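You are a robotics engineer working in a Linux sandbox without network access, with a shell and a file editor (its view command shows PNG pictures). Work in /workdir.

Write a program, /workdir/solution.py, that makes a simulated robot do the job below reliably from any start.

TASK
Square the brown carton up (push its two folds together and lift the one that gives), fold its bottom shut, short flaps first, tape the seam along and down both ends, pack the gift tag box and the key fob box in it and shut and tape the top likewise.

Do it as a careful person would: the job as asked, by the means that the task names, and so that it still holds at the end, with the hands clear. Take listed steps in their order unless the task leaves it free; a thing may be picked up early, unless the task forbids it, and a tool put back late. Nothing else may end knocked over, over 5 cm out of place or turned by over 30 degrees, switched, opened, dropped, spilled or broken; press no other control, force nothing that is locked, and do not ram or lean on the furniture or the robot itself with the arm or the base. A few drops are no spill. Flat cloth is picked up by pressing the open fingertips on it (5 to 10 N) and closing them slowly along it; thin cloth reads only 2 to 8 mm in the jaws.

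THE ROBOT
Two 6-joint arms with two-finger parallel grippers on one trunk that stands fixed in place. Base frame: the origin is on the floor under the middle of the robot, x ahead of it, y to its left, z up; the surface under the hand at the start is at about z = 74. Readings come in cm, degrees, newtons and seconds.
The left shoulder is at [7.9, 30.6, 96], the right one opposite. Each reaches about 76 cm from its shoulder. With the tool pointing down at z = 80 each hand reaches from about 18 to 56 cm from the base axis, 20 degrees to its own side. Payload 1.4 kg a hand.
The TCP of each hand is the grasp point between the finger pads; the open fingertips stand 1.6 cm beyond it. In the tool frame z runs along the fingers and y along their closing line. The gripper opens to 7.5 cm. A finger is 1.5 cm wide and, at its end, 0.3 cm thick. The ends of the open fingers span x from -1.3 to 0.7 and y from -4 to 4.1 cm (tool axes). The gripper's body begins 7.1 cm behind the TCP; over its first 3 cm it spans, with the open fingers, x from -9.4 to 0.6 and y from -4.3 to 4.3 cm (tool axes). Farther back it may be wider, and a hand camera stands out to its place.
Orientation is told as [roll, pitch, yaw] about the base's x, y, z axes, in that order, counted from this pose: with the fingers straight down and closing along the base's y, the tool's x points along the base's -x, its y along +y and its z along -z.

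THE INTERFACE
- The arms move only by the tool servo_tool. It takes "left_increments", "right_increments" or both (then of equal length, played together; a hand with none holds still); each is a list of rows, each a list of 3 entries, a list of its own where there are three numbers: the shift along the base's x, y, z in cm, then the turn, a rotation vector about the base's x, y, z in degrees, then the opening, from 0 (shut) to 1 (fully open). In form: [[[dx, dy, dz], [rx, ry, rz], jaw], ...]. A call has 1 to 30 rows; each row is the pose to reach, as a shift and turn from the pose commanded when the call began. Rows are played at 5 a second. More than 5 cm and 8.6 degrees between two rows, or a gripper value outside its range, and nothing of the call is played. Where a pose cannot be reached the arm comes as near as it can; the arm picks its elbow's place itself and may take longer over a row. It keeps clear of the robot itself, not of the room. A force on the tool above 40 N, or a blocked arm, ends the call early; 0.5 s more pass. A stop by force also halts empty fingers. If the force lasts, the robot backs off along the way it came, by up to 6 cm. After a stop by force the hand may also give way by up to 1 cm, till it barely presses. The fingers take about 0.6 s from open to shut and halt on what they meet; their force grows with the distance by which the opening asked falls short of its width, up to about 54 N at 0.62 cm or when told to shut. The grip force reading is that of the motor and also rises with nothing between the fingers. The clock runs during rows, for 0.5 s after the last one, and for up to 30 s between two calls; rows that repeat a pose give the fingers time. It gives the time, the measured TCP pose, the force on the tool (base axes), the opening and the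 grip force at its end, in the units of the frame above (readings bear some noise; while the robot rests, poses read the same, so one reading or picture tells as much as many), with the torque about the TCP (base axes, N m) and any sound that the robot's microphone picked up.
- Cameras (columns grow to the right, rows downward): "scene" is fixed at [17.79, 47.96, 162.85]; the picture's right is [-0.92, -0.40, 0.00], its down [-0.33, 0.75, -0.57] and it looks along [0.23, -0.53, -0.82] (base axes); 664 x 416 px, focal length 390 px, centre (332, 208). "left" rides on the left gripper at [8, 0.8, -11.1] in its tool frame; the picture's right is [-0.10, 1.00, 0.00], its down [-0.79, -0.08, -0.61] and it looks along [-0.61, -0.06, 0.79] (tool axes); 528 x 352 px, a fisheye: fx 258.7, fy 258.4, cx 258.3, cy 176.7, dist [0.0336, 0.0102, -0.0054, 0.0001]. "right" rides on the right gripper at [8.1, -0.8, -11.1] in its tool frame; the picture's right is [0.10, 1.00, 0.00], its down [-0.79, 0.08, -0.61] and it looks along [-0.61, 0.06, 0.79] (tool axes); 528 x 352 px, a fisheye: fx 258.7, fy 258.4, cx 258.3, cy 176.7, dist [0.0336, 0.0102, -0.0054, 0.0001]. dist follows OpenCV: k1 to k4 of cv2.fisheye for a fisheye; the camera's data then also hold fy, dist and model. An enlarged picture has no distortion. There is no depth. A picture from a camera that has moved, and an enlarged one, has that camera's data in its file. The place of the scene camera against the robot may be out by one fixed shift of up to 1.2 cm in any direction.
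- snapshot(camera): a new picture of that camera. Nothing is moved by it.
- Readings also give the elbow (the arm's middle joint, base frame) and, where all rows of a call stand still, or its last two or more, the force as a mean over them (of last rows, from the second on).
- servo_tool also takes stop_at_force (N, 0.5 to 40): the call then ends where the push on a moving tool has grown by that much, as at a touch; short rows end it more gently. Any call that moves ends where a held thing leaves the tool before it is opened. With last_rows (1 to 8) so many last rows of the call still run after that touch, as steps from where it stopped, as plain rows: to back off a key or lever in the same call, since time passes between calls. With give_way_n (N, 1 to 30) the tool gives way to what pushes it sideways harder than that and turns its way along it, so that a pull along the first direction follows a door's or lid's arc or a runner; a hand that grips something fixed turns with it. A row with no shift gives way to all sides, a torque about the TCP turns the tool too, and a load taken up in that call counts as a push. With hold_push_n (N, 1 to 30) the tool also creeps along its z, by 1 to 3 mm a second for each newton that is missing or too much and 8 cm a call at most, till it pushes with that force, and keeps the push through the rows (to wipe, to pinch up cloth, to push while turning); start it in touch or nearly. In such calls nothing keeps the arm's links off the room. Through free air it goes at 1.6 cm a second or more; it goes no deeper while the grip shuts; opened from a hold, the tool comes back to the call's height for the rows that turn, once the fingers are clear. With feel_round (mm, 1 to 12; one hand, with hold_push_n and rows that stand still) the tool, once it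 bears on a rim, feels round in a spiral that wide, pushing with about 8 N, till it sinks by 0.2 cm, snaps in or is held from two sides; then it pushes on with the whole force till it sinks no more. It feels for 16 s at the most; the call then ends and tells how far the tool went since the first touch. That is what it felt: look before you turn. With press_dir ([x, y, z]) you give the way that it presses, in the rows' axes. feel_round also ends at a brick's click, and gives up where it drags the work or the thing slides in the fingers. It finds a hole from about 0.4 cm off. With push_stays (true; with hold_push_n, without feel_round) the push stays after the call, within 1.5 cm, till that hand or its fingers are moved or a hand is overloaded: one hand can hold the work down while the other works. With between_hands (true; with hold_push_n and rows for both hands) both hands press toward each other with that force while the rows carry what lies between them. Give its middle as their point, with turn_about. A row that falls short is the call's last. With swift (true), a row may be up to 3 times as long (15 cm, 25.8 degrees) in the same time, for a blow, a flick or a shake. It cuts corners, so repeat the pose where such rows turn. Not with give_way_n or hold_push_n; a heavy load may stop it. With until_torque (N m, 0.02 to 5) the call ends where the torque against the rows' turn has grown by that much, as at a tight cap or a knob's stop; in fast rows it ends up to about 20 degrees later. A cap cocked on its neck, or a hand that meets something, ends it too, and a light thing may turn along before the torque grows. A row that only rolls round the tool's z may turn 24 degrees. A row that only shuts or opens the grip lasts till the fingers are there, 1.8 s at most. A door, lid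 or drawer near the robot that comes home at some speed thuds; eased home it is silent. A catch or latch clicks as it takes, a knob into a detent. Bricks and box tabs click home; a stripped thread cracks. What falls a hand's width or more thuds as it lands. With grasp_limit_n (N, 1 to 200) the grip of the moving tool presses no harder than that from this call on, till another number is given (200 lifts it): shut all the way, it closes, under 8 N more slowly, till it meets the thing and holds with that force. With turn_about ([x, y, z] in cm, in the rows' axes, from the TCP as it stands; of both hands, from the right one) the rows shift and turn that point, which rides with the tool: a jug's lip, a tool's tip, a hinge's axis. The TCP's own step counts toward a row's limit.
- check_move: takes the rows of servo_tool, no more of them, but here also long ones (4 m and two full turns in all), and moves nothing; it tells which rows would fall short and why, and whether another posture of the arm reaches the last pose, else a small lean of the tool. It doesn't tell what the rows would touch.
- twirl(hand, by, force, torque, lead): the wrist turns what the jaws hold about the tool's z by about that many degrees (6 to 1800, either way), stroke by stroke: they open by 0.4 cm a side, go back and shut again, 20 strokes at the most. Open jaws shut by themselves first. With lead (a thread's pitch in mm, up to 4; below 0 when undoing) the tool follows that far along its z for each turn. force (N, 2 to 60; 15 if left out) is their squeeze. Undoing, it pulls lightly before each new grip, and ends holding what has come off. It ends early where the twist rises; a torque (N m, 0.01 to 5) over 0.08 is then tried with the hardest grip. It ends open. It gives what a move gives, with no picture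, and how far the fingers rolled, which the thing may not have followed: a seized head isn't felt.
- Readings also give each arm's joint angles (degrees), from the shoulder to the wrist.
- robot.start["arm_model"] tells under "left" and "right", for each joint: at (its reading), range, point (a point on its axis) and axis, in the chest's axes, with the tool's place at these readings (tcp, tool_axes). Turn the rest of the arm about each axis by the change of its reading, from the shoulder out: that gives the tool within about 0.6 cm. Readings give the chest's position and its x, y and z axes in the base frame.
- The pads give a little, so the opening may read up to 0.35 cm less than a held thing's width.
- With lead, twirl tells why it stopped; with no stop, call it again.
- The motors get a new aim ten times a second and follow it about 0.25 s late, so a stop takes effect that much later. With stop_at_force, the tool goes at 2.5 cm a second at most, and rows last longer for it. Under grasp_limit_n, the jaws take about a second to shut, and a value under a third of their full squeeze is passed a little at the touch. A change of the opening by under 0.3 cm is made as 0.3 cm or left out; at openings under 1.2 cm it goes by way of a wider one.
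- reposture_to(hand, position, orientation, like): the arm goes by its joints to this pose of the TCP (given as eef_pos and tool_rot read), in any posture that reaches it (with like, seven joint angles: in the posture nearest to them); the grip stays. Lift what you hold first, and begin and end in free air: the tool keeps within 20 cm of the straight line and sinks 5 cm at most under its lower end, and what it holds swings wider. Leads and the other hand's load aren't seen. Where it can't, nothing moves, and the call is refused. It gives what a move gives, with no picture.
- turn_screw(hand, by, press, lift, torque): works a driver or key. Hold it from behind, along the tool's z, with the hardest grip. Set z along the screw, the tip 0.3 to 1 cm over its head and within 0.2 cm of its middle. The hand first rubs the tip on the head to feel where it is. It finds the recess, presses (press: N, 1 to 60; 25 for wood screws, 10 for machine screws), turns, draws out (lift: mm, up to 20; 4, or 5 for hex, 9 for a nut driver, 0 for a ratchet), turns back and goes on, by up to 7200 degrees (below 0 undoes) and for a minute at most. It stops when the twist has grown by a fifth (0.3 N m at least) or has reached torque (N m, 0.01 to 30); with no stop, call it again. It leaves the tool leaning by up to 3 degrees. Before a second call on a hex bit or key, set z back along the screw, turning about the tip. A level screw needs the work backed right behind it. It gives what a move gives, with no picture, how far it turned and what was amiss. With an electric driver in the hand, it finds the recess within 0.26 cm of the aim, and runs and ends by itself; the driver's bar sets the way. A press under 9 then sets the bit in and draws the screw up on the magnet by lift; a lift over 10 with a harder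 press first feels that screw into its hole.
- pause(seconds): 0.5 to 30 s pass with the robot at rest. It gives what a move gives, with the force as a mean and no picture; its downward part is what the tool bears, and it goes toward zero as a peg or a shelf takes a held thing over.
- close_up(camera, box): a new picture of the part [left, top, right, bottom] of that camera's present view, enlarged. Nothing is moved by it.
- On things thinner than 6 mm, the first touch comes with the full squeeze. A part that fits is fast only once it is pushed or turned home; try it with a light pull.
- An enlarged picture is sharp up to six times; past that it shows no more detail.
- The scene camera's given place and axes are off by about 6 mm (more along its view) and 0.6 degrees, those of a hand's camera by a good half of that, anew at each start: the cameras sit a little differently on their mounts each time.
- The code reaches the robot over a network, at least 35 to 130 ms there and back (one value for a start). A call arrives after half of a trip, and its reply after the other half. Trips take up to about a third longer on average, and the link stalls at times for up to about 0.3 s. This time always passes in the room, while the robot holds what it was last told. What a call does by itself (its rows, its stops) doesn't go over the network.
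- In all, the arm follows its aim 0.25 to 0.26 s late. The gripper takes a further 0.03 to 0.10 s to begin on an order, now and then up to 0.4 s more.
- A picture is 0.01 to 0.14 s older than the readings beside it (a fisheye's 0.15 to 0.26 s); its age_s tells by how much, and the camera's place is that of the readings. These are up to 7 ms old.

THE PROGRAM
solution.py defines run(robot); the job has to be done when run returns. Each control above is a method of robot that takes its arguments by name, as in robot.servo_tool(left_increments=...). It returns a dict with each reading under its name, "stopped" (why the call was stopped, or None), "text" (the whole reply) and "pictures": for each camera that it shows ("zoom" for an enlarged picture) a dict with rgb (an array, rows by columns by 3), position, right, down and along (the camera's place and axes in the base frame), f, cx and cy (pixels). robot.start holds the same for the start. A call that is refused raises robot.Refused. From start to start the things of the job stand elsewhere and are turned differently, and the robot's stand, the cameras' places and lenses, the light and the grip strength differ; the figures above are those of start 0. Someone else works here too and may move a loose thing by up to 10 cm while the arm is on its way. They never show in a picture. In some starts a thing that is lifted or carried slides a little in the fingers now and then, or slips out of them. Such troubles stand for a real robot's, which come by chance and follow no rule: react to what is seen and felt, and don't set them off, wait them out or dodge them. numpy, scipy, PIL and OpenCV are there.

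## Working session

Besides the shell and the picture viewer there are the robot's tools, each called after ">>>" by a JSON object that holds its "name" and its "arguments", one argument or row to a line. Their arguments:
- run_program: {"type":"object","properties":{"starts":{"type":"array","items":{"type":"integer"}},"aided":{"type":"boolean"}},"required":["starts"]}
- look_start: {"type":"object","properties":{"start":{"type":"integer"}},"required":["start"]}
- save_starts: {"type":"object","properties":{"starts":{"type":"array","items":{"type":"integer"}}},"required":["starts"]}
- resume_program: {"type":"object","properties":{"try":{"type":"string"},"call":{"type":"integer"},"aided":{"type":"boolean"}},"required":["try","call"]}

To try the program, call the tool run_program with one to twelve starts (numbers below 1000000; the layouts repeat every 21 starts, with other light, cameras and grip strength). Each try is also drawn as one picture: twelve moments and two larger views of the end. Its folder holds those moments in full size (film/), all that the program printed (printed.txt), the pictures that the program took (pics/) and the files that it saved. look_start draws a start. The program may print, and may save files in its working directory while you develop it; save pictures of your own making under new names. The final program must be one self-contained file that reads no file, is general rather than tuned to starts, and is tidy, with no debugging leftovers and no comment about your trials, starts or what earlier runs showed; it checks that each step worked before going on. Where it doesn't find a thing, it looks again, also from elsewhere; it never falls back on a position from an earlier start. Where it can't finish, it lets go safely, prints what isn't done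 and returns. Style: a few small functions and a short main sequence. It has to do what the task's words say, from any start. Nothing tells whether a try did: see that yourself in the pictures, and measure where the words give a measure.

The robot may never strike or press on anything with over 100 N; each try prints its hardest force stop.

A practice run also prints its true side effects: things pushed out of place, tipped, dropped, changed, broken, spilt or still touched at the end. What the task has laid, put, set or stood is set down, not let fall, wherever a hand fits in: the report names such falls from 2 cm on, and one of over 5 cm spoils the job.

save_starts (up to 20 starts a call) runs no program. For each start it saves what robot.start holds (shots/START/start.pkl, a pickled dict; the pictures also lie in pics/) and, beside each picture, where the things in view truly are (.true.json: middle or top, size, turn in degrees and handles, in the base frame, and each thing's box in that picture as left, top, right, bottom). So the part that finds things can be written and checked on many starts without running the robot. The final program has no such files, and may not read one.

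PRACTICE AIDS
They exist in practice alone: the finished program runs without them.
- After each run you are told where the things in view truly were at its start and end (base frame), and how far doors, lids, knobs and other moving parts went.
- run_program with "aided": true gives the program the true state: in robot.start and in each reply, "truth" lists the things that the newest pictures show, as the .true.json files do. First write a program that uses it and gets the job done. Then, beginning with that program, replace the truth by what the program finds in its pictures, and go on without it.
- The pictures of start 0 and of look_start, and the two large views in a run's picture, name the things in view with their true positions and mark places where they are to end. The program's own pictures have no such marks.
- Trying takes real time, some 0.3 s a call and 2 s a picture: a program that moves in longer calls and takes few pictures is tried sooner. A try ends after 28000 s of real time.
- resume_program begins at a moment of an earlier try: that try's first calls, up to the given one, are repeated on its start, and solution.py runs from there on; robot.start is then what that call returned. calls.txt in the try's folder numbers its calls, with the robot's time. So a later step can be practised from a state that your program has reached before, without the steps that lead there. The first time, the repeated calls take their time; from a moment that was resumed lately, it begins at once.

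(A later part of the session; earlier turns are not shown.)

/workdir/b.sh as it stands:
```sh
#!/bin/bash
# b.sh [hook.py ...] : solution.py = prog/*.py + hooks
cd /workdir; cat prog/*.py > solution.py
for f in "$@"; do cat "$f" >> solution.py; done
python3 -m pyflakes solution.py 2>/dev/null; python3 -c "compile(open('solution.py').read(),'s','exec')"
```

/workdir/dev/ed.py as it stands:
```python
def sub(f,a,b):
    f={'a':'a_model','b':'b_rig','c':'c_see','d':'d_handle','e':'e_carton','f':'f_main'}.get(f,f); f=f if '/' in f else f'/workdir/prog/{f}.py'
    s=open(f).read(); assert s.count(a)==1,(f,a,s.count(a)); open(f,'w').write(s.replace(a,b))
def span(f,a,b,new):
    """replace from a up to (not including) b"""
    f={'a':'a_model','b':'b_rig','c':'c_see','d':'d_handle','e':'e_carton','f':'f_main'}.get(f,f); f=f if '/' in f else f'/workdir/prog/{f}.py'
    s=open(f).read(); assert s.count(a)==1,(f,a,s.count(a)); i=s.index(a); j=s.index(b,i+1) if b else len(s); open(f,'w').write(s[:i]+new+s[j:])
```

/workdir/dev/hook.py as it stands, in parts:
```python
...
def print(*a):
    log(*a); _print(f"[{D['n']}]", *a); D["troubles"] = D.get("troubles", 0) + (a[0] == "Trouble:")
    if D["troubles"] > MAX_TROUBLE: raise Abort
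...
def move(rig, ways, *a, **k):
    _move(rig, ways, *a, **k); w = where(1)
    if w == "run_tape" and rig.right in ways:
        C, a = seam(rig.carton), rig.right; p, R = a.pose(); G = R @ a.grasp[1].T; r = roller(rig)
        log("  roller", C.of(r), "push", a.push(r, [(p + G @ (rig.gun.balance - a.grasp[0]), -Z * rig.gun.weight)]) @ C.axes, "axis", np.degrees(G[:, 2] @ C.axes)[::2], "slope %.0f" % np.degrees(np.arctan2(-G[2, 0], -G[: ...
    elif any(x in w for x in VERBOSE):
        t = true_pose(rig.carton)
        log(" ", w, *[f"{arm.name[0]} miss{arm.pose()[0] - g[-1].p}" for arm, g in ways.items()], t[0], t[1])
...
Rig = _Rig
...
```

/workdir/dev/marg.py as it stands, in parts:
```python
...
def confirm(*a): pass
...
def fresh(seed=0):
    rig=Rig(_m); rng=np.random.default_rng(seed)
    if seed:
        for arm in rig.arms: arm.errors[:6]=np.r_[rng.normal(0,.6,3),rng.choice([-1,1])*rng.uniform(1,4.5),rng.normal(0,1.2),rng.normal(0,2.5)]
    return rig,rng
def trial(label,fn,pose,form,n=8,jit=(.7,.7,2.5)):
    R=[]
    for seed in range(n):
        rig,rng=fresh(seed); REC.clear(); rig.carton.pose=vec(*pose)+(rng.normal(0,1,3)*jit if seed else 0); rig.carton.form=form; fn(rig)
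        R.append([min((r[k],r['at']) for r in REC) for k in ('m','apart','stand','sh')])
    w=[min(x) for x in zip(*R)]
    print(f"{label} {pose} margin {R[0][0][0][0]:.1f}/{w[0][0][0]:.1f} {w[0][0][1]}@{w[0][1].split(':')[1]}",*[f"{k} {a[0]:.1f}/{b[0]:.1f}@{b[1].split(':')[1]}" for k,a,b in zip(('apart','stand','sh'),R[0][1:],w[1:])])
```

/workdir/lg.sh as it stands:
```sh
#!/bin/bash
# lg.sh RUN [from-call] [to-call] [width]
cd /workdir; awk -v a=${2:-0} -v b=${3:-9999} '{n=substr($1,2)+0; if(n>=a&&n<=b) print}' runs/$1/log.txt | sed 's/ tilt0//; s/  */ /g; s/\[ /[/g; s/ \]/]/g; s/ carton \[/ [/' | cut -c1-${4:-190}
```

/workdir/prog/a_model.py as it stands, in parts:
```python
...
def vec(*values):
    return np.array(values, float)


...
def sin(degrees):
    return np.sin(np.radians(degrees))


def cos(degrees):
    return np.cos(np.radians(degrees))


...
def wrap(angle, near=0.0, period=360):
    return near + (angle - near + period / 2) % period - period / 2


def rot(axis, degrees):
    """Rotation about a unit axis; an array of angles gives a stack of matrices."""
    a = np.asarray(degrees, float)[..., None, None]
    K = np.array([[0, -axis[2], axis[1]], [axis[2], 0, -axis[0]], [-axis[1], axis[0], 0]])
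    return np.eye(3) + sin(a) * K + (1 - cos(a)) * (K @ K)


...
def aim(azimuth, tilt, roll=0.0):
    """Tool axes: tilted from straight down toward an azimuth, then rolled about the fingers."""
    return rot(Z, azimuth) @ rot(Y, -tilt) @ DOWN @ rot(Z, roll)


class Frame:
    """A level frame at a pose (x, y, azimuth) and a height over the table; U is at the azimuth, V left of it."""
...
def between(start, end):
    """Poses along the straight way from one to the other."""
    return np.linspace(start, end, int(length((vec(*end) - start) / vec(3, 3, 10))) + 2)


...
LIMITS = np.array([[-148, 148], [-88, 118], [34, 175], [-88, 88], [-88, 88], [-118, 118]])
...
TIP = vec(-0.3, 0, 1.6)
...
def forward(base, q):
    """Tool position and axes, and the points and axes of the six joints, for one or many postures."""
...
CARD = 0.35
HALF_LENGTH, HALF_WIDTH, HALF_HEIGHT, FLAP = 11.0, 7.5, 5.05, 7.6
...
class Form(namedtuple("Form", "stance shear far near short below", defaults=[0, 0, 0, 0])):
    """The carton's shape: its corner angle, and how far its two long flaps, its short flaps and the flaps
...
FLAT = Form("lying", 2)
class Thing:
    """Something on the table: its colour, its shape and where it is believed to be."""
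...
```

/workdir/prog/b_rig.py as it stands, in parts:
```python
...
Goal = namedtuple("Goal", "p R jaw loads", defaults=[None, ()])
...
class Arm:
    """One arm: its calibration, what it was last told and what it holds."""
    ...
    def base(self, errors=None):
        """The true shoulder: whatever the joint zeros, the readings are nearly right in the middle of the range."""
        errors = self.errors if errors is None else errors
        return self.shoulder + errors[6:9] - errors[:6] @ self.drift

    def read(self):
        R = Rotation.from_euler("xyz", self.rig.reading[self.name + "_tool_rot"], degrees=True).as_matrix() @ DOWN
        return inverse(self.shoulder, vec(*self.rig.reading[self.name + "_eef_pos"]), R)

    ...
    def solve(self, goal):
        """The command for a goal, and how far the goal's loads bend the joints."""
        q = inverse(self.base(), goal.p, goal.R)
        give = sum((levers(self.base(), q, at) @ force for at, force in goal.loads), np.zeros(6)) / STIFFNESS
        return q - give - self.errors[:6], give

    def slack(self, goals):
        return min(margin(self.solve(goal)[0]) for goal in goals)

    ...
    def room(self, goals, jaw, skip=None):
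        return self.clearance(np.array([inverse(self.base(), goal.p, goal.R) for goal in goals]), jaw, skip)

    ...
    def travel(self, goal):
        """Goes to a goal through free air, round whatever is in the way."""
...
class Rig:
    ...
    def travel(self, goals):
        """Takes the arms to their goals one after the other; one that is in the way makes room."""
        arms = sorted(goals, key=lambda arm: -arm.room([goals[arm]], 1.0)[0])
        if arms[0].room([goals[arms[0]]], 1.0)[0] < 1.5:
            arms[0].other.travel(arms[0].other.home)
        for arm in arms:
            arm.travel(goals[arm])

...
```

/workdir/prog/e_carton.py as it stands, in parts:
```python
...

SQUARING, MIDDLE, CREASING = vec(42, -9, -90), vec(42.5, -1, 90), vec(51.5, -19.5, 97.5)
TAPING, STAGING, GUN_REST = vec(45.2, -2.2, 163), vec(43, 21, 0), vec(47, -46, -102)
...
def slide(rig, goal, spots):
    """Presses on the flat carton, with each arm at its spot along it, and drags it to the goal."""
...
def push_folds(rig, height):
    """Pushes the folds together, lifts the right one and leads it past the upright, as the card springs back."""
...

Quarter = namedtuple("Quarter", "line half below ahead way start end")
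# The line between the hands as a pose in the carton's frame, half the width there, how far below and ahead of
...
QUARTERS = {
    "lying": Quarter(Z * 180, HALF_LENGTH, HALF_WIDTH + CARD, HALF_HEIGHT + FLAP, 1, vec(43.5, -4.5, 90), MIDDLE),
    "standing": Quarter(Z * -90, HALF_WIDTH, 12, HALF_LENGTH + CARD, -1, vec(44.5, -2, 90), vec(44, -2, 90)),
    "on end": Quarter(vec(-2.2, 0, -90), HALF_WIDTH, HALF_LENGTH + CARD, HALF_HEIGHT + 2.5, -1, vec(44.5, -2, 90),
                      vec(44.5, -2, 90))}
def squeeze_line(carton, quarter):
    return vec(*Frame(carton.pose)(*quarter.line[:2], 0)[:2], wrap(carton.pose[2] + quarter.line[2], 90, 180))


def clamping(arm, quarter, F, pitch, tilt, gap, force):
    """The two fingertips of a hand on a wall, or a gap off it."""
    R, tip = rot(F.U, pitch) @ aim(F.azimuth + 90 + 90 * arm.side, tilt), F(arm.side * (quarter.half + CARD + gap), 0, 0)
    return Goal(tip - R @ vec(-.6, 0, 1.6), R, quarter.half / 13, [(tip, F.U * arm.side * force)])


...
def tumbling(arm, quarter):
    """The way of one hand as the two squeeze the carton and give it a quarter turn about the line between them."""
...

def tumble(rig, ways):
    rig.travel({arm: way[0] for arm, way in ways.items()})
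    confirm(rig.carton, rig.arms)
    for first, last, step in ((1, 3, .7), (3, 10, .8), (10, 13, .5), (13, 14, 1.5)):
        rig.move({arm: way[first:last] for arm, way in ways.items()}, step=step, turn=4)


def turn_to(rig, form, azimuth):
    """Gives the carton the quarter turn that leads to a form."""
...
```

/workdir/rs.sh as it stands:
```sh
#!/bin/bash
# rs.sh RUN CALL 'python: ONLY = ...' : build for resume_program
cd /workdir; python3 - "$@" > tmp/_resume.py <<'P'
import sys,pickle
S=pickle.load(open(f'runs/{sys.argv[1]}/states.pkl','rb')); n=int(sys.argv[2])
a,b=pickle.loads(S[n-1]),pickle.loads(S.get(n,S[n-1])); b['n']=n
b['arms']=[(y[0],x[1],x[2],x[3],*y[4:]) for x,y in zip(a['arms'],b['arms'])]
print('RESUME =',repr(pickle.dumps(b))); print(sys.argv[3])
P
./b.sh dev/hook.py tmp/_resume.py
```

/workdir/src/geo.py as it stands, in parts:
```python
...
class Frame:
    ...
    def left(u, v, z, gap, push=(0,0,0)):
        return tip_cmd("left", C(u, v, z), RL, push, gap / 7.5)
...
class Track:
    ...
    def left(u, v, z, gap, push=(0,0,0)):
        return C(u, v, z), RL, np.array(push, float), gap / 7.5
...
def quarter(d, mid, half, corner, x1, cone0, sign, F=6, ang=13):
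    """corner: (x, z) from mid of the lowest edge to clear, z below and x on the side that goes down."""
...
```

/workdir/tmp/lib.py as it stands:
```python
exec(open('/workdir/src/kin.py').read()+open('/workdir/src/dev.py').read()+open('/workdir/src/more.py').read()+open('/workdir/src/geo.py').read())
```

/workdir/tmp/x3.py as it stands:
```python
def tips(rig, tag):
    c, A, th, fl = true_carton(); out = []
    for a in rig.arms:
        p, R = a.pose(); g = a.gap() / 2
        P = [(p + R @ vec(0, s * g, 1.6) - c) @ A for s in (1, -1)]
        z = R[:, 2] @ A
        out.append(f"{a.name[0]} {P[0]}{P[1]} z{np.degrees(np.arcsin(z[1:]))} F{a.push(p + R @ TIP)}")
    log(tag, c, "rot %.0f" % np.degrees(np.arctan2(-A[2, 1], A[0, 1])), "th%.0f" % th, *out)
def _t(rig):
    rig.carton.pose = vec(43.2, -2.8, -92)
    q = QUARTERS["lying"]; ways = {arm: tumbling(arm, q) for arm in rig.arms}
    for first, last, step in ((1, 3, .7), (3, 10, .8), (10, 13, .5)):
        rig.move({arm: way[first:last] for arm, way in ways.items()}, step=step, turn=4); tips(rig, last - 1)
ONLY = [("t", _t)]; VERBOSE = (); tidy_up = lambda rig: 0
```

```bash
cd /workdir && cat > tmp/t6.py <<'E'
exec(open('/workdir/dev/marg.py').read())
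Arm.tip=lambda arm: (lambda p,R,*_: p+R@TIP)(*forward(arm.base(),arm.order+arm.give+arm.errors[:6]))
Arm.pose=lambda arm: forward(arm.base(),arm.order+arm.give+arm.errors[:6])[:2]
def tb(rig):
    q=QUARTERS[rig.carton.form.stance]; tumble(rig,{a:tumbling(a,q) for a in rig.arms})
for x in (42,44,46):
    trial('square',lambda rig: push_folds(rig,.72),(x,-9,-90),FLAT,8,(.5,.5,1.5))
print('old')
for y in (-3,):
  for x in (39,41,43,45):
    trial('lying',tb,(x,y,-90),Form('lying',75),8,(.3,.5,1.5))
print('new')
QUARTERS['lying']=Quarter(vec(0,-3.6,180), HALF_LENGTH, HALF_WIDTH + CARD, HALF_HEIGHT + FLAP+3.6, 1, vec(43.5, -4.5, 90), MIDDLE)
print(squeeze_line(Thing('','',FLAT,(43,-3,-90)),QUARTERS['lying']))
for y in (-1,-3,-6):
  for x in (41,43,45,47):
    trial('lying',tb,(x,y,-90),Form('lying',75),8,(.3,.5,1.5))
E
./b.sh; python3 tmp/t6.py
```

```text
square (42, -9, -90) margin 22.4/13.3 r4@82 apart 15.0/14.5@82 stand 15.5/13.9@54 sh 25.4/24.0@77
square (44, -9, -90) margin 19.1/8.9 r4@82 apart 15.0/14.6@82 stand 17.6/15.8@54 sh 27.5/26.0@77
square (46, -9, -90) margin 14.9/2.7 r4@82 apart 15.1/14.6@82 stand 19.6/17.8@54 sh 29.5/28.0@77
old
lying (39, -3, -90) margin 0.1/-6.4 l4@152 apart 19.7/18.9@152 stand 10.0/8.7@202 sh 20.7/18.9@202
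lying (41, -3, -90) margin 5.5/-0.7 l4@152 apart 19.4/18.7@152 stand 12.0/10.7@202 sh 22.5/20.8@202
lying (43, -3, -90) margin 6.2/0.2 r5@152 apart 19.1/18.4@152 stand 14.0/12.7@202 sh 24.4/22.7@202
lying (45, -3, -90) margin 6.3/0.4 r5@152 apart 18.9/18.1@152 stand 16.0/14.1@202 sh 26.0/24.0@202
new
[39.4 -3.  90. ]
lying (41, -1, -90) margin 0.6/-8.0 l4@152 apart 19.7/19.1@152 stand 8.4/7.2@202 sh 18.8/17.2@202
lying (43, -1, -90) margin 0.6/-4.8 l4@152 apart 19.6/18.9@152 stand 10.4/9.2@202 sh 20.7/19.1@202
lying (45, -1, -90) margin 3.5/-2.3 l4@152 apart 19.4/18.6@152 stand 11.9/10.5@202 sh 22.4/20.4@202
lying (47, -1, -90) margin 7.1/1.3 l4@152 apart 19.1/18.3@152 stand 13.9/12.5@202 sh 24.3/22.3@202
lying (41, -3, -90) margin -4.6/-11.7 l4@152 apart 19.7/19.1@152 stand 7.9/7.0@202 sh 19.0/17.2@202
lying (43, -3, -90) margin 0.6/-5.5 l4@152 apart 19.6/18.9@152 stand 9.9/9.0@202 sh 20.9/19.2@202
lying (45, -3, -90) margin 0.6/-4.8 l4@152 apart 19.4/18.6@152 stand 11.9/11.0@202 sh 22.7/21.2@202
lying (47, -3, -90) margin 5.4/-0.3 r4@152 apart 19.1/18.4@152 stand 13.9/12.5@202 sh 24.4/22.5@202
lying (41, -6, -90) margin -5.9/-45.0 r6@152 apart 19.8/19.1@152 stand 7.0/6.9@202 sh 20.0/18.1@202
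lying (43, -6, -90) margin -2.7/-41.1 r6@152 apart 19.7/18.9@152 stand 9.0/7.1@202 sh 21.3/19.5@202
lying (45, -6, -90) margin 0.6/-38.3 r6@152 apart 19.5/18.6@152 stand 11.4/9.4@202 sh 23.2/21.5@202
lying (47, -6, -90) margin 1.4/-35.3 r6@152 apart 19.2/18.4@152 stand 13.4/11.4@202 sh 24.7/22.8@202
```

```bash
cd /workdir && cat > tmp/t7.py <<'E'
exec(open('/workdir/dev/marg.py').read())
rig,_=fresh(0)
def rng(q,x,y,h,tilt=76.5,f=6,m=5):
    out=[]
    for arm in rig.arms:
        P=np.arange(-120,80,2); ok=[arm.slack([clamping(arm,q,Frame((x,y,90),h),p,tilt,0,f)])>m for p in P]
        segs=[];s=None
        for p,o in zip(P,ok):
            if o and s is None: s=p
            if not o and s is not None: segs.append((int(s),int(p-2))); s=None
        out.append(str(segs).replace(' ',''))
    return ' '.join(out)
for st,hs in (('lying',(7.85,13.9,17.5)),('standing',(12,17,21))):
  q=QUARTERS[st]
  for h in hs:
    for y in (-1,-4):
        print(st,'h',h,'y',y,' | '.join(f'{x}: '+rng(q,x,y,h) for x in (38,40,42,44,47,50)))
E
python3 tmp/t7.py
```

```text
lying h 7.85 y -1 38: [(-54,60)] [(-58,52)] | 40: [(-58,56)] [(-62,48)] | 42: [(-60,52)] [(-66,44)] | 44: [(-64,48)] [(-68,40)] | 47: [(-70,42)] [(-72,34)] | 50: [(-76,36)] [(-78,28)]
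lying h 7.85 y -4 38: [(-48,46)] [(-58,40)] | 40: [(-52,46)] [(-60,36)] | 42: [(-56,48)] [(-64,32)] | 44: [(-60,48)] [(-70,28)] | 47: [(-66,48)] [(-78,24)] | 50: [(-74,44)] [(-80,18)]
lying h 13.9 y -1 38: [(-64,54)] [(-68,44)] | 40: [(-68,50)] [(-70,42)] | 42: [(-70,46)] [(-74,38)] | 44: [(-74,44)] [(-76,34)] | 47: [(-78,38)] [(-80,30)] | 50: [(-84,32)] [(-84,24)]
lying h 13.9 y -4 38: [(-60,46)] [(-58,30)] | 40: [(-64,46)] [(-60,28)] | 42: [(-68,48)] [(-64,24)] | 44: [(-72,48)] [(-70,22)] | 47: [(-76,48)] [(-82,16)] | 50: [(-82,44)] [(-86,12)]
lying h 17.5 y -1 38: [(-72,50)] [(-76,40)] | 40: [(-76,46)] [(-78,36)] | 42: [(-78,42)] [(-80,34)] | 44: [(-80,40)] [(-82,30)] | 47: [(-84,34)] [(-84,26)] | 50: [(-88,28)] [(-88,20)]
lying h 17.5 y -4 38: [(-70,46)] [(-58,24)] | 40: [(-74,46)] [(-60,20)] | 42: [(-76,48)] [(-64,18)] | 44: [(-80,48)] [(-70,16)] | 47: [(-84,48)] [(-84,12)] | 50: [(-88,40)] [(-88,8)]
standing h 12 y -1 38: [(-56,48)] [(-58,50)] | 40: [(-60,48)] [(-62,50)] | 42: [(-64,46)] [(-66,52)] | 44: [(-68,46)] [(-70,52)] | 47: [(-74,48)] [(-74,46)] | 50: [(-80,46)] [(-80,38)]
standing h 12 y -4 38: [(-54,56)] [(-64,50)] | 40: [(-58,54)] [(-66,46)] | 42: [(-62,52)] [(-70,42)] | 44: [(-66,52)] [(-72,38)] | 47: [(-72,50)] [(-76,34)] | 50: [(-80,48)] [(-82,28)]
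standing h 17 y -1 38: [(-68,48)] [(-70,50)] | 40: [(-72,48)] [(-72,50)] | 42: [(-74,46)] [(-76,50)] | 44: [(-78,46)] [(-78,46)] | 47: [(-82,48)] [(-82,40)] | 50: [(-88,42)] [(-88,34)]
standing h 17 y -4 38: [(-68,56)] [(-74,42)] | 40: [(-70,54)] [(-76,40)] | 42: [(-74,52)] [(-78,36)] | 44: [(-78,52)] [(-80,32)] | 47: [(-84,50)] [(-84,28)] | 50: [(-90,48)] [(-88,22)]
standing h 21 y -1 38: [(-80,48)] [(-80,50)] | 40: [(-82,48)] [(-82,50)] | 42: [(-84,46)] [(-84,46)] | 44: [(-88,46)] [(-86,42)] | 47: [(-92,46)] [(-90,36)] | 50: [(-96,38)] [(-94,30)]
standing h 21 y -4 38: [(-80,56)] [(-82,36)] | 40: [(-82,54)] [(-84,34)] | 42: [(-86,52)] [(-86,30)] | 44: [(-88,52)] [(-88,28)] | 47: [(-92,50)] [(-90,22)] | 50: [(-98,48)] [(-94,18)]
```

```bash
cd /workdir && cat > tmp/t8.py <<'E'
exec(open('/workdir/dev/marg.py').read())
rig,_=fresh(0); q=QUARTERS['lying']
for pose in ((39,-3,-90),(39.5,-6,-92),(40,-2,-90)):
  rig.carton.pose=vec(*pose)
  for a in rig.arms:
    W=tumbling(a,q); out=[]
    for g in W:
        o=a.solve(g)[0]; m=np.minimum(o-LIMITS[:,0],LIMITS[:,1]-o); out.append(f'{m.min():.0f}@{m.argmin()+1}')
    print(pose,a.name[0],'yaxis',W[2].R[:,1].round(2),' '.join(out))
E
python3 tmp/t8.py
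```

```text
(39, -3, -90) l yaxis [ 0.63 -0.    0.78] 18@3 12@4 6@4 10@4 15@5 13@5 11@5 9@5 8@5 7@5 7@5 10@5 13@5 0@4
(39, -3, -90) r yaxis [-0.48  0.   -0.87] 16@6 12@5 6@5 7@5 8@5 8@5 9@5 9@5 9@5 8@5 8@5 11@5 14@5 8@4
(39.5, -6, -92) l yaxis [ 0.56 -0.02  0.83] 10@4 6@4 2@4 5@4 18@5 15@5 13@5 10@5 9@5 7@5 7@5 10@5 13@5 7@4
(39.5, -6, -92) r yaxis [-0.48  0.02 -0.87] 5@6 5@6 3@5 4@5 6@5 7@5 8@5 9@5 9@5 8@5 8@5 11@5 14@5 8@4
(40, -2, -90) l yaxis [ 0.56 -0.    0.83] 15@4 10@4 5@4 8@4 14@5 13@5 11@5 10@5 8@5 7@5 7@5 10@5 13@5 7@4
(40, -2, -90) r yaxis [-0.48  0.   -0.87] 19@3 14@5 8@5 8@5 9@5 9@5 9@5 9@5 9@5 8@5 8@5 11@5 14@5 8@4
```

```bash
cd /workdir && cat > tmp/e1.py <<'E'
exec(open('dev/ed.py').read())
span('e','Quarter = namedtuple(','def tumble(rig, ways)','''Quarter = namedtuple("Quarter", "across beyond half below ahead way jaw stagger start end")
# The line between the hands: its angle to the carton and how far beyond the middle it lies, so that gravity helps;
# half the carton's width along it; how far below and ahead of it the edge is that must clear the table; the way
# round; the opening; how much higher the left hand is, which shears an open tube till all fingertips bear on it;
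# and where the line is before and after.
QUARTERS = {
    "lying": Quarter(0, 0, HALF_LENGTH, HALF_WIDTH + CARD, HALF_HEIGHT + FLAP, 1, .85, 1.4, vec(41, -4, 90), MIDDLE),
    "standing": Quarter(90, 3.8, HALF_WIDTH, 12, HALF_LENGTH + 4.15, -1, .2, 0, vec(49, -2, 90), vec(44, -2, 90)),
    "on end": Quarter(90, 3.8, HALF_WIDTH, HALF_LENGTH + CARD, HALF_HEIGHT + 4.1, -1, .2, 0, vec(47.2, -2, 90),
                      vec(44.5, -2, 90))}


def shifted(pose, u, v):
    return vec(*Frame(pose)(u, v, 0)[:2], pose[2])


def squeeze_line(carton, quarter):
    return shifted((*carton.pose[:2], wrap(carton.pose[2] + quarter.across, 90, 180)), 0, -quarter.beyond)


def clamping(arm, quarter, F, turned, pitch, tilt, gap, force):
    """The two fingertips of a hand on a wall of the carton, when it has turned that far, or a gap off it."""
    tip = F.origin + arm.side * (F.U * (quarter.half + CARD + gap) + rot(F.U, turned) @ Z * quarter.stagger / 2)
    R = rot(F.U, pitch) @ aim(F.azimuth + 90 + 90 * arm.side, tilt)
    return Goal(tip - R @ vec(-.6, 0, 1.6), R, quarter.jaw, [(tip, F.U * arm.side * force)])


def centre(rig, quarter):
    """Takes the carton between both hands, as level as they can be, and slides it straight in front of the robot."""
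    def way(arm, tilt, pitch):
        stages = [(start, 4, 0), (start, 1, 0), *((pose, 0, 6.5) for pose in between(start, end)), (end, 0, 0), (end, 4, 0)]
        return [clamping(arm, quarter, Frame(pose, quarter.below + .5), 0, pitch, tilt, *stage) for pose, *stage in stages]

    def best_way(arm):
        options = (way(arm, *hold) for hold in product((77, 68, 55, 40), pitches))
        return max(options, key=lambda goals: min(2, arm.slack(goals), 2 * arm.room(goals, quarter.jaw, carton).min()))
    carton, start, end = rig.carton, squeeze_line(rig.carton, quarter), quarter.start
    pitches = (-45, -30) if quarter.stagger else (10, -13, -35)
    ways = {arm: best_way(arm) for arm in rig.arms}
    rig.travel({arm: way[0] for arm, way in ways.items()})
    confirm(carton, rig.arms)
    rig.move(ways, step=.8)
    carton.pose = vec(*shifted(end, 0, quarter.beyond)[:2], carton.pose[2] + end[2] - start[2])


def tumbling(arm, quarter):
    """The way of one hand as the two squeeze the carton and give it a quarter turn about the line between them."""
    def clamp(twist, share, lift, gap, force):
        height = quarter.below * cos(90 * share) + quarter.ahead * sin(90 * share) + lift
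        F, pitch = Frame(start + (end - start) * share, height), twist + quarter.way * (share - .5) * (86 - 5 * gap)
        return clamping(arm, quarter, F, quarter.way * 90 * share, pitch, 76.5 - 3 * gap, gap, force)
    start, end = squeeze_line(arm.rig.carton, quarter), quarter.end
    stages = [(0, 0, 4, 0), (0, 0, 1.5, 0), (0, 0, 0, 7.5), *((share, 1.3, 0, 6) for share in np.linspace(0, 1, 7)),
              (1, -.1, 0, 6), (1, 0, 0, 0), (1, 0, 1, 0), (1, 0, 4, 0)]
    return max(([clamp(twist, *stage) for stage in stages] for twist in range(-30, 4, 3)), key=arm.slack)


''')
sub('e','vec(42, -9, -90)','vec(40, -9, -90)')
E
python3 tmp/e1.py; ./b.sh; cat > tmp/t6.py <<'E'
exec(open('/workdir/dev/marg.py').read())
Arm.tip=lambda arm: (lambda p,R,*_: p+R@TIP)(*forward(arm.base(),arm.order+arm.give+arm.errors[:6]))
Arm.pose=lambda arm: forward(arm.base(),arm.order+arm.give+arm.errors[:6])[:2]
def boxes(rig): rig.fobs.pose,rig.tags.pose,rig.gun.pose=vec(60.5,21.5,-12),vec(61,12.5,-12),GUN_REST
def tb(rig):
    boxes(rig); q=QUARTERS[rig.carton.form.stance]; W={a:tumbling(a,q) for a in rig.arms}; tumble(rig,W)
    if not rig.left.errors.any(): print('   room',[a.room(w,q.jaw,rig.carton).min().round(1) for a,w in W.items()])
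def ce(rig):
    boxes(rig); q=QUARTERS[rig.carton.form.stance]; m=Rig.move
    def mv(r,W,**k):
        if not rig.left.errors.any(): print('   room',[(a.room(w,q.jaw,rig.carton).min().round(1),'tilt',np.degrees(np.arccos(-w[2].R[2,2])).round(),w[2].R[:,1].round(1)) for a,w in W.items()])
        m(r,W,**k)
    Rig.move=mv; centre(rig,q); Rig.move=m
for y in (-2.5,-6):
  for x in (38.5,40,41.5):
    trial('lying',tb,(x,y,-91),Form('lying',75),8,(.3,.5,1.5))
trial('flip1',tb,(45.2,-2,180),Form('standing',90,90,90,98),8,(.5,.5,2))
trial('flip2',tb,(43.4,-2,180),Form('on end',90,90,90,98),8,(.5,.5,2))
trial('centre1',ce,(45.2,-2.2,163),Form('standing',90,90,90,98),6,(.7,.7,3))
trial('centre0',ce,(40,-10,-80),Form('lying',80),6,(.7,.7,3))
trial('centre0',ce,(48,2,-95),Form('lying',80),6,(.7,.7,3))
E
python3 tmp/t6.py
```

```text
   room [np.float64(2.4), np.float64(1.0)]
lying (38.5, -2.5, -91) margin 7.1/2.2 r5@162 apart 19.7/19.0@162 stand 10.6/9.5@162 sh 21.6/20.4@202
   room [np.float64(2.7), np.float64(1.0)]
lying (40, -2.5, -91) margin 7.3/2.2 r5@162 apart 19.6/18.8@162 stand 12.1/10.8@162 sh 23.0/21.5@202
   room [np.float64(3.0), np.float64(1.0)]
lying (41.5, -2.5, -91) margin 7.5/2.3 r5@162 apart 19.4/18.6@162 stand 13.6/12.1@162 sh 24.2/22.6@202
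   room [np.float64(2.2), np.float64(1.8)]
lying (38.5, -6, -91) margin 0.9/-32.2 r6@162 apart 19.8/19.0@162 stand 8.8/7.4@202 sh 20.7/20.1@202
   room [np.float64(2.2), np.float64(2.0)]
lying (40, -6, -91) margin 1.7/-29.9 r6@162 apart 19.6/18.8@162 stand 10.8/8.9@202 sh 22.3/21.3@202
   room [np.float64(2.7), np.float64(2.2)]
lying (41.5, -6, -91) margin 2.5/-27.8 r6@162 apart 19.4/18.6@162 stand 12.6/10.4@202 sh 24.0/22.5@202
   room [np.float64(4.3), np.float64(4.3)]
flip1 (45.2, -2, 180) margin 8.0/-0.0 r4@162 apart 11.4/10.9@162 stand 15.4/14.7@162 sh 23.8/22.9@162
   room [np.float64(3.0), np.float64(3.7)]
flip2 (43.4, -2, 180) margin 7.3/6.5 r5@162 apart 11.7/11.2@162 stand 16.1/15.3@162 sh 25.9/24.9@162
   room [(np.float64(1.1), 'tilt', np.float64(69.0), array([ 0.9, -0.3,  0.2])), (np.float64(4.7), 'tilt', np.float64(77.0), array([-0.9,  0.3,  0.2]))]
centre1 (45.2, -2.2, 163) margin 2.7/2.3 l3@12 apart 11.6/10.5@12 stand 22.3/20.8@12 sh 31.9/30.1@12
   room [(np.float64(1.5), 'tilt', np.float64(79.0), array([0.9, 0.2, 0.5])), (np.float64(5.2), 'tilt', np.float64(48.0), array([-0.9, -0.2, -0.5]))]
centre0 (40, -10, -80) margin 2.4/-9.8 r6@12 apart 18.3/17.5@12 stand 11.3/6.9@12 sh 22.1/19.1@12
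   room [(np.float64(4.3), 'tilt', np.float64(66.0), array([ 0.7, -0.1,  0.7])), (np.float64(2.6), 'tilt', np.float64(75.0), array([-0.7,  0.1, -0.7]))]
centre0 (48, 2, -95) margin 2.6/2.6 r6@12 apart 17.8/16.5@12 stand 12.5/11.0@12 sh 21.5/20.1@12
```

```bash
cd /workdir && cat > tmp/e1.py <<'E'
exec(open('dev/ed.py').read())
sub('e','vec(40, -9, -90)','vec(40, -7.5, -90)')
sub('e','range(-30, 4, 3)','range(-39, 4, 3)')
sub('e','vec(41, -4, 90), MIDDLE','vec(40.5, -2.5, 90), MIDDLE')
E
python3 tmp/e1.py; ./b.sh; cat > tmp/t9.py <<'E'
exec(open('/workdir/tmp/t6.py').read().split('for y in')[0])
trial('square',lambda rig: push_folds(rig,.72),(40,-7.5,-90),FLAT,8,(.7,.7,2))
trial('slide',lambda rig: slide(rig,SQUARING,{rig.left:-13,rig.right:13}),(42,-9,-70),FLAT,8,(1.5,1.5,10))
for y in (-1,-4.5):
    trial('lying',tb,(40,y,-91),Form('lying',75),10,(.7,.7,1.5))
trial('flip1',tb,(45.2,-2,180),Form('standing',90,90,90,98),10,(.5,.5,2))
rig,_=fresh(0); q=QUARTERS['standing']; rig.carton.pose=vec(45.2,-2,180)
for a in rig.arms:
    W=tumbling(a,q); out=[]
    for g in W:
        o=a.solve(g)[0]; m=np.minimum(o-LIMITS[:,0],LIMITS[:,1]-o); out.append(f'{m.min():.0f}@{m.argmin()+1}')
    print(a.name[0],'yaxis',W[2].R[:,1].round(2),' '.join(out))
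E
python3 tmp/t9.py
```

```text
square (40, -7.5, -90) margin 24.8/15.8 r4@82 apart 14.9/14.5@82 stand 13.5/11.4@86 sh 23.4/21.8@77
slide (42, -9, -70) margin 53.0/38.7 r4@202 apart 12.3/11.4@24 stand 8.6/6.5@24 sh 21.5/21.3@24
   room [np.float64(3.0), np.float64(1.3)]
lying (40, -1, -91) margin 7.5/3.5 r5@162 apart 19.6/18.9@162 stand 12.0/10.2@162 sh 22.5/20.8@202
   room [np.float64(2.4), np.float64(0.8)]
lying (40, -4.5, -91) margin 5.3/-3.6 r5@162 apart 19.6/18.8@162 stand 12.3/9.2@202 sh 23.3/20.7@202
   room [np.float64(4.3), np.float64(4.3)]
flip1 (45.2, -2, 180) margin 8.0/6.2 r5@162 apart 11.4/10.9@162 stand 15.4/14.7@162 sh 23.8/22.9@162
l yaxis [ 0.96 -0.   -0.28] 24@5 16@5 9@5 10@5 12@5 14@5 17@5 19@5 20@5 13@4 10@4 10@4 14@4 27@3
r yaxis [-0.97  0.    0.22] 23@5 16@5 8@5 9@5 10@5 11@5 12@5 13@5 14@5 13@4 9@4 10@4 14@4 25@3
```

```bash
cd /workdir && cat > tmp/e1.py <<'E'
exec(open('dev/ed.py').read())
sub('e','tip = F.origin + arm.side * (F.U * (quarter.half + CARD + gap) + rot(F.U, turned) @ Z * quarter.stagger / 2)',
 'tip = F(arm.side * (quarter.half + CARD + gap), 0, 0) + rot(F.U, turned) @ Z * quarter.stagger * (arm.side > 0)')
E
python3 tmp/e1.py; ./rs.sh 094_start6 175 "$(cat tmp/x3.py)"
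```

```text
(no output)
```

>>> {"name": "resume_program", "arguments": {
  "try": "094_start6",
  "call": 175,
  "aided": true
}}

```text
start 6: the program ran to its end; ended at 320 s after 3 calls; force stops 0; side effects: none; picture: runs/099_start6/film.png
truly, at the start (base frame, cm): brown carton middle [51.2, -11.2, 74.2], turned -90.0 degrees; gift tag box middle [60.7, 9.0, 77.7], turned -160.0 degrees; brown carton inside top [46.7, -11.2, 81.8], turned -90.0 degrees; key fob box middle [51.6, 20.3, 77.0], turned -180.0 degrees; brown carton back bottom flap middle [42.3, -26.2, 75.1], turned to 0.0 degrees (shut 90.0, open 0.0); blue tape gun middle [52.2, -50.2, 76.9], turned 0.0 degrees; brown carton back wall middle [51.2, -26.2, 75.1], turned to 178.0 degrees (shut 90.0, open 0.0)
truly, at the end (base frame, cm): brown carton middle [34.6, -0.8, 86.6], turned -90.0 degrees; gift tag box middle [61.1, 13.8, 77.7], turned -114.0 degrees; brown carton inside top [42.3, -0.7, 91.1], turned -90.0 degrees; key fob box middle [60.4, 21.9, 77.0], turned -101.0 degrees; brown carton right wall middle [42.4, -12.0, 86.6], turned to 89.6 degrees (shut 90.0, open 0.0); brown carton left wall middle [42.3, 10.4, 86.6], turned to 89.6 degrees (shut 90.0, open 0.0); brown carton right top flap middle [42.4, -12.0, 78.2], turned to -0.0 degrees (shut 90.0, open 0.0); brown carton left top flap middle [42.3, 10.3, 78.2], turned to 1.3 degrees (shut 90.0, open 0.0); brown carton left bottom flap middle [42.3, 10.4, 95.1], turned to 0.0 degrees (shut 90.0, open 0.0); brown carton right bottom flap middle [42.4, -12.0, 95.1], turned to -0.0 degrees (shut 90.0, open 0.0); brown carton back wall middle [50.0, -0.8, 86.6], turned to 90.4 degrees (shut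 90.0, open 0.0); brown carton back top flap middle [50.0, -0.8, 77.8], turned to -0.6 degrees (shut 90.0, open 0.0); brown carton back bottom flap middle [50.0, -0.8, 95.5], turned to 0.0 degrees (shut 90.0, open 0.0); brown carton front top flap middle [34.7, -0.8, 77.8], turned to 0.7 degrees (shut 90.0, open 0.0); brown carton front bottom flap middle [34.6, -0.8, 95.5], turned to 0.1 degrees (shut 90.0, open 0.0); yellow t-shirt middle [85.4, 22.3, 76.2], its own corners (two of the hem, then the upper outer ends) [[80.3, 20.0, 74.3], [85.8, 22.9, 74.2], [88.6, 16.1, 74.1], [81.0, 33.8, 74.1]], the middle of its top edge [89.9, 25.8, 74.2], 22% lying open
truly, parts that move: brown carton back bottom flap turns from 90 (shut) to 0 (open) degrees: 0 at the start, 0 to 0 on the way, 0 at the end; brown carton back wall turns from 90 (shut) to 0 (open) degrees: 178 at the start, 89.3 to 178 on the way, 90.4 at the end; brown carton right wall turns from 90 (shut) to 0 (open) degrees: 90.7 at the start, 89.3 to 90.7 on the way, 89.6 at the end; brown carton left wall turns from 90 (shut) to 0 (open) degrees: 90.7 at the start, 89.3 to 90.7 on the way, 89.6 at the end; brown carton left top flap turns from 90 (shut) to 0 (open) degrees: 1.3 at the start, 1.3 to 1.3 on the way, 1.3 at the end; brown carton right top flap turns from 90 (shut) to 0 (open) degrees: -0 at the start, -0 to -0 on the way, -0 at the end; brown carton right bottom flap turns from 90 (shut) to 0 (open) degrees: -0 at the start, -0 to -0 on the way, -0 at the end; brown carton left bottom flap turns from 90 (shut) to 0 (open) degrees: 0 at the start, 0 to 0 on the way, 0 at the end
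[178] Done.
```

```bash
cd /workdir && cat runs/099_start6/log.txt; echo; cat runs/097_start6/log.txt | head -5
```

```text
[175 0s] ===== t
[176 311s] 2 [43.4 -2.6 81.9] rot -0 th89 l [-11.    1.7   4.2][-11.1  -1.1  -1.5] z[ 9.9 -5.5] F[ 0.3 -7.  -0. ] r [11.5 -1.4 -2.9][11.6  1.1  2.9] z[13.2 -4.9] F[ 0.7  7.7 -1.1]
[177 317s] 9 [42.2 -0.8 87.5] rot 84 th91 l [-11.1   2.1   4.1][-11.1  -0.9  -1.6] z[11.4 -5.4] F[-0.2 -4.8  0.7] r [11.6 -1.5 -2.6][11.5  1.1  3.1] z[12.8 -7.1] F[ 0.7  6.  -0.4]
[178 320s] 12 [42.3 -0.8 86.6] rot 90 th90 l [-12.2   1.7   4.4][-12.3  -0.5  -1.6] z[15.3 -5.8] F[-0.1  0.6  0.1] r [12.7 -0.1 -3.2][12.7  1.8  2.8] z[15.5 -4.5] F[ 0.2 -0.4  0. ]
[178 320s] Done.

[175 0s] ===== t
[176 311s] 2 [43.6 -2.6 81.9] rot -0 th90 l [-11.1   1.7   2.8][-11.1  -1.4  -2.8] z[10.7 -6. ] F[-0.2 -7.  -0.8] r [11.5 -1.4 -2.9][11.5  1.1  2.9] z[12.2 -5.2] F[ 0.7  7.3 -0.6]
[177 317s] 9 [43.5 -0.5 85. ] rot 19 th84 l [-10.8   1.3   2.4][-10.8  -5.    3. ] z[ -1.7 -12.3] F[-0.3 -6.1 -1.4] r [11.8 -5.5  2.3][11.8  0.8  2.1] z[ -0.1 -11.8] F[ 0.3  5.7 -1.2]
[178 320s] 12 [44.3 -0.2 81.8] rot -0 th84 l [-11.5   0.9   3.1][-11.6  -4.9   5.8] z[ -7.2 -14.8] F[ 0.4  0.2 -0.3] r [13.3 -5.   5.5][13.3  1.   3.3] z[ -5.8 -15.1] F[ 0.6  0.7 -0.9]
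[178 320s] Done.
```

```bash
cd /workdir && cat > tmp/x5.py <<'E'
def _t(rig):
    turn_to(rig, rig.carton.form._replace(stance="on end"), 180)
    turn_to(rig, Form("standing", 92.6, below=90), 180)
ONLY = [("t", _t)]; tidy_up = lambda rig: 0
E
./lg.sh 089_start16 283 330 150 | head -30; ./rs.sh 089_start16 291 "$(cat tmp/x5.py)"
```

```text
[285 584s] find<tape_shut #26 80/0.90 d1.4 gun [46.6 -47.3 -100.9] err [-0.1 -0.5 1.1] 
[291 591s] find<tape_shut #27 314/0.86 d0.3 st88,89,88,98 [45.1 -1.9 162.2] err [0.3 -0. 0.5] z86.6 th87 FB90 RB102 BB91 LB102
[291 591s] ===== packing the boxes
[297 600s] confirm<centre #28 245/0.74 d0.4 st89,89,88,98 [44.7 -2. 162.2] err [-0.1 -0.1 0.5] z86.6 th87 FB90 BB91 LB102
[298 606s] centre l miss[-0.1 0. -0.4] r miss[-0.1 0.1 0.1] [45.6 -2. -0.1] z86.6 th87 FB90 BB91 LB102
[304 612s] find<turn_to #29 295/0.82 d1.7 st88,88,87,98 [45.8 -2.1 180.] err [0.1 -0.1 0.1] z86.6 th87 FB90 RB102 BB91 LB102
[310 622s] confirm<tumble #30 175/0.64 d0.5 st87,88,87,98 [45.4 -1.7 179.6] err [-0.2 0.3 -0.3] z86.6 th87 FB90 BB91 LB102
[311 626s] tumble l miss[-0.2 -0.1 0.2] r miss[-0.1 0.2 0.4] [45.8 -2.2 -0.1] z86.6 th87 FB90 BB91 LB102
[312 631s] tumble l miss[-0.1 -0.1 -0.1] r miss[-0.2 0.1 -0.2] [43.7 -2.1 0.2] z86.7 tilt5 th87 FB90 BB90 LB102
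[313 634s] tumble l miss[-0.2 -0.1 -0.1] r miss[-0. 0. -0.1] [43.8 -2. -1.1] z85.4 tilt3 th87 FB90 BB90 LB101
[314 635s] tumble l miss[-0. 0. -0.] r miss[-0. 0.1 -0.1] [43.8 -2. -1.1] z85.4 tilt3 th87 FB90 BB90 LB101
[320 643s] find<turn_to #31 258/0.82 d0.3 on90,90,89,98 [43.9 -1.7 178.8] err [0.1 0.2 -0.1] z85.4 tilt3 th87 FB90 RB101 BB90 LB101
[326 652s] confirm<tumble #32 161/0.74 d0.5 on90,90,89,98 [43.7 -2.2 178.5] err [-0. -0.2 -0.4] z85.4 tilt3 th87 FB90 BB90 LB101
[327 656s] tumble l miss[-0.4 -0.1 0.2] r miss[-0. 0.2 0.3] [43.9 -1.9 0.2] z85.5 tilt3 th87 FB90 BB90 LB101
[328 661s] tumble l miss[-0.3 -0.1 -0.2] r miss[-0.1 0.1 0.] [44.6 -2.1 178.] z80.8 tilt5 th87 FB90 BB90 LB101
[329 664s] tumble l miss[-0.2 -0.1 -0.2] r miss[-0.1 0.3 -0.1] [44.8 -2.1 179.4] z79.2 th87 FB90 BB90 LB101
[330 665s] tumble l miss[-0.1 -0. -0.2] r miss[-0.1 0.1 -0.] [44.8 -2.1 179.4] z79.2 th87 FB90 BB90 LB101
```

>>> {"name": "resume_program", "arguments": {
  "try": "089_start16",
  "call": 291,
  "aided": true
}}

```text
start 16: the program ran to its end; ended at 673 s after 45 calls; force stops 0; side effects: none; picture: runs/100_start16/film.png
truly, at the start (base frame, cm): brown carton middle [39.5, -4.8, 74.2], turned -89.0 degrees; gift tag box middle [51.8, 11.9, 77.7], turned -81.0 degrees; brown carton inside top [35.0, -4.8, 81.8], turned -89.0 degrees; key fob box middle [34.3, 26.5, 77.0], turned -155.0 degrees; blue tape gun middle [43.1, -43.8, 76.9], turned 17.0 degrees; brown carton right bottom flap middle [31.2, -23.4, 74.4], turned to -0.0 degrees (shut 90.0, open 0.0); brown carton back bottom flap middle [30.7, -19.9, 75.1], turned to 0.0 degrees (shut 90.0, open 0.0); brown carton back wall middle [39.6, -19.8, 75.1], turned to 178.0 degrees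 (shut 90.0, open 0.0); brown carton back top flap middle [48.5, -19.7, 75.1], turned to 0.0 degrees (shut 90.0, open 0.0)
truly, at the end (base frame, cm): brown carton middle [45.2, -9.8, 79.2], turned 178.0 degrees; gift tag box middle [61.1, 11.9, 77.7], turned -101.0 degrees; key fob box middle [60.2, 21.2, 77.0], turned -101.0 degrees; brown carton back top flap middle [44.9, 5.6, 88.1], turned to 0.3 degrees (shut 90.0, open 0.0); brown carton front top flap middle [45.2, -9.7, 88.1], turned to 0.3 degrees (shut 90.0, open 0.0); brown carton right top flap middle [33.9, -1.8, 87.7], turned to -0.0 degrees (shut 90.0, open 0.0); brown carton back wall middle [44.9, 5.6, 79.2], turned to 92.6 degrees (shut 90.0, open 0.0); brown carton right wall middle [33.9, -1.8, 79.2], turned to 87.4 degrees (shut 90.0, open 0.0); brown carton left top flap middle [56.2, -2.4, 87.7], turned to 1.3 degrees (shut 90.0, open 0.0); brown carton right bottom flap middle [37.6, -1.7, 75.3], turned to 100.8 degrees (shut 90.0, open 0.0); leaflet middle [76.2, -18.5, 87.3], turned -82.0 degrees
truly, parts that move: brown carton right bottom flap turns from 90 (shut) to 0 (open) degrees: -0 at the start, -0 to 167.7 on the way, 100.8 at the end; brown carton back bottom flap turns from 90 (shut) to 0 (open) degrees: 0 at the start, -2.8 to 90.6 on the way, 90.4 at the end; brown carton back wall turns from 90 (shut) to 0 (open) degrees: 178 at the start, 45 to 178 on the way, 92.6 at the end; brown carton back top flap turns from 90 (shut) to 0 (open) degrees: 0 at the start, -0.9 to 1.4 on the way, 0.3 at the end; brown carton left bottom flap turns from 90 (shut) to 0 (open) degrees: 0 at the start, 0 to 167.8 on the way, 100.8 at the end; brown carton front bottom flap turns from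 90 (shut) to 0 (open) degrees: 0 at the start, 0 to 90.6 on the way, 90.4 at the end; brown carton left wall turns from 90 (shut) to 0 (open) degrees: 2 at the start, 2 to 135 on the way, 87.4 at the end; brown carton left top flap turns from 90 (shut) to 0 (open) degrees: 0 at the start, 0 to 2.6 on the way, 1.3 at the end
[336] Done.
```

```bash
cd /workdir && ./lg.sh 100_start16 0 999 150; cat > tmp/x6.py <<'E'
ONLY = [("t", lambda rig: turn_to(rig, Form("standing", 87.4), 90))]; tidy_up = lambda rig: 0
E
./rs.sh 089_start16 165 "$(cat tmp/x6.py)"
```

```text
[291 0s] ===== t
[297 600s] confirm<centre #0 245/0.74 d0.5 st89,89,88,98 [45.4 -1.6 161.6] err [0.6 0.3 -0.2] z86.6 th87 FB90 BB91 LB102
[298 607s] centre l miss[0. 0. -0.3] r miss[0. 0.1 0.2] [45. -2. -0.2] z86.6 th87 FB90 BB91 LB102
[304 614s] find<turn_to #1 351/0.88 d0.1 st88,86,88,98 [45.1 -2.1 179.5] err [0.1 -0.1 -0.3] z86.6 th87 FB90 RB102 BB91 LB102
[310 622s] confirm<tumble #2 231/0.66 d0.3 st88,86,88,98 [45.4 -2. 180.5] err [0.4 0. 0.7] z86.6 th87 FB90 BB91 LB102
[311 626s] tumble l miss[-0.1 -0.1 0.7] r miss[-0.2 0.3 0.6] [45.2 -2.1 -0.6] z86.6 th87 FB90 BB91 LB102
[312 633s] tumble l miss[-0.2 -0. -0.1] r miss[-0.2 0.1 -0.2] [44. -2.1 -0.3] z86.7 tilt1 th87 FB90 BB90 LB102
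[313 635s] tumble l miss[-0. -0. -0.] r miss[-0. 0.1 -0.] [44.1 -2.2 -0.4] z85.3 tilt3 th87 FB90 BB90 LB101
[314 637s] tumble l miss[0. 0. 0.] r miss[0. 0.1 -0.1] [44.1 -2.2 -0.4] z85.3 tilt3 th87 FB90 BB90 LB101
[320 644s] find<turn_to #3 273/0.83 d0.2 on90,90,90,97 [44.1 -1.9 179.3] err [0.1 0.3 -0.3] z85.3 tilt3 th87 FB90 RB102 BB90 LB101
[326 653s] confirm<tumble #4 186/0.78 d0.4 on90,90,90,97 [44.1 -2.3 178.9] err [0. -0.1 -0.7] z85.3 tilt3 th87 FB90 BB90 LB101
[327 656s] tumble l miss[-0.1 -0.1 0.5] r miss[0.1 0.3 0.6] [44.3 -2. -0.1] z85.5 tilt3 th87 FB90 BB90 LB101
[328 662s] tumble l miss[-0.2 -0.1 -0.2] r miss[-0.2 0.2 -0.1] [44.8 -2.1 177.5] z80.7 tilt4 th87 FB90 BB90 LB101
[329 664s] tumble l miss[-0. -0.1 -0.1] r miss[-0. 0.1 -0.] [45.1 -2.1 178.5] z79.2 th87 FB90 BB90 LB101
[330 666s] tumble l miss[0. -0. -0.] r miss[-0. 0.2 -0.1] [45.1 -2.1 178.5] z79.2 th87 FB90 BB90 LB101
[336 673s] find<turn_to #5 314/0.88 d0.5 st93,-1,-1,-0 [45. -2.1 178.6] err [-0.1 0. 0.1] z79.2 th87 FB90 RB101 BB90 LB101
[336 673s] Done.
```

>>> {"name": "resume_program", "arguments": {
  "try": "089_start16",
  "call": 165,
  "aided": true
}}

```text
start 16: the program ran to its end; ended at 356 s after 29 calls; force stops 0; side effects: none; picture: runs/101_start16/film.png
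truly, at the start (base frame, cm): brown carton middle [39.5, -4.8, 74.2], turned -89.0 degrees; gift tag box middle [51.8, 11.9, 77.7], turned -81.0 degrees; brown carton inside top [35.0, -4.8, 81.8], turned -89.0 degrees; key fob box middle [34.3, 26.5, 77.0], turned -155.0 degrees; blue tape gun middle [43.1, -43.8, 76.9], turned 17.0 degrees; brown carton right bottom flap middle [31.2, -23.4, 74.4], turned to -0.0 degrees (shut 90.0, open 0.0); brown carton back bottom flap middle [30.7, -19.9, 75.1], turned to 0.0 degrees (shut 90.0, open 0.0); brown carton back wall middle [39.6, -19.8, 75.1], turned to 178.0 degrees (shut 90.0, open 0.0); brown carton back top flap middle [48.5, -19.7, 75.1], turned to 0.0 degrees (shut 90.0, open 0.0)
truly, at the end (base frame, cm): brown carton middle [34.5, -1.2, 86.6], turned -89.0 degrees; gift tag box middle [61.1, 11.9, 77.7], turned -101.0 degrees; brown carton inside top [42.2, -1.1, 91.1], turned -89.0 degrees; key fob box middle [60.2, 21.2, 77.0], turned -101.0 degrees; brown carton left bottom flap middle [42.0, 10.0, 95.1], turned to 0.0 degrees (shut 90.0, open 0.0); brown carton right bottom flap middle [42.3, -12.3, 95.1], turned to 1.4 degrees (shut 90.0, open 0.0); brown carton left wall middle [42.0, 10.0, 86.6], turned to 88.9 degrees (shut 90.0, open 0.0); brown carton right wall middle [42.3, -12.4, 86.6], turned to 88.9 degrees (shut 90.0, open 0.0); brown carton front bottom flap middle [34.5, -1.2, 95.5], turned to 0.3 degrees (shut 90.0, open 0.0); brown carton back bottom flap middle [49.9, -1.2, 95.5], turned to 0.0 degrees (shut 90.0, open 0.0); brown carton back wall middle [49.9, -1.2, 86.6], turned to 91.1 degrees (shut 90.0, open 0.0); brown carton left top flap middle [42.0, 9.9, 78.2],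 turned to 1.3 degrees (shut 90.0, open 0.0); brown carton right top flap middle [42.3, -12.4, 78.2], turned to -0.0 degrees (shut 90.0, open 0.0); brown carton front top flap middle [34.6, -1.2, 77.8], turned to 1.6 degrees (shut 90.0, open 0.0); brown carton back top flap middle [49.9, -1.2, 77.8], turned to -0.1 degrees (shut 90.0, open 0.0); leaflet middle [76.2, -18.5, 87.3], turned -82.0 degrees
truly, parts that move: brown carton right bottom flap turns from 90 (shut) to 0 (open) degrees: -0 at the start, -0 to 1.5 on the way, 1.4 at the end; brown carton back bottom flap turns from 90 (shut) to 0 (open) degrees: 0 at the start, 0 to 0 on the way, 0 at the end; brown carton back wall turns from 90 (shut) to 0 (open) degrees: 178 at the start, 45 to 178 on the way, 91.1 at the end; brown carton back top flap turns from 90 (shut) to 0 (open) degrees: 0 at the start, -0.2 to 0 on the way, -0.1 at the end; brown carton left bottom flap turns from 90 (shut) to 0 (open) degrees: 0 at the start, 0 to 0 on the way, 0 at the end; brown carton front bottom flap turns from 90 (shut) to 0 (open) degrees: 0 at the start, 0 to 0.3 on the way, 0.3 at the end; brown carton left wall turns from 90 (shut) to 0 (open) degrees: 2 at the start, 2 to 135 on the way, 88.9 at the end; brown carton left top flap turns from 90 (shut) to 0 (open) degrees: 0 at the start, 0 to 2.6 on the way, 1.3 at the end
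[194] Done.
```

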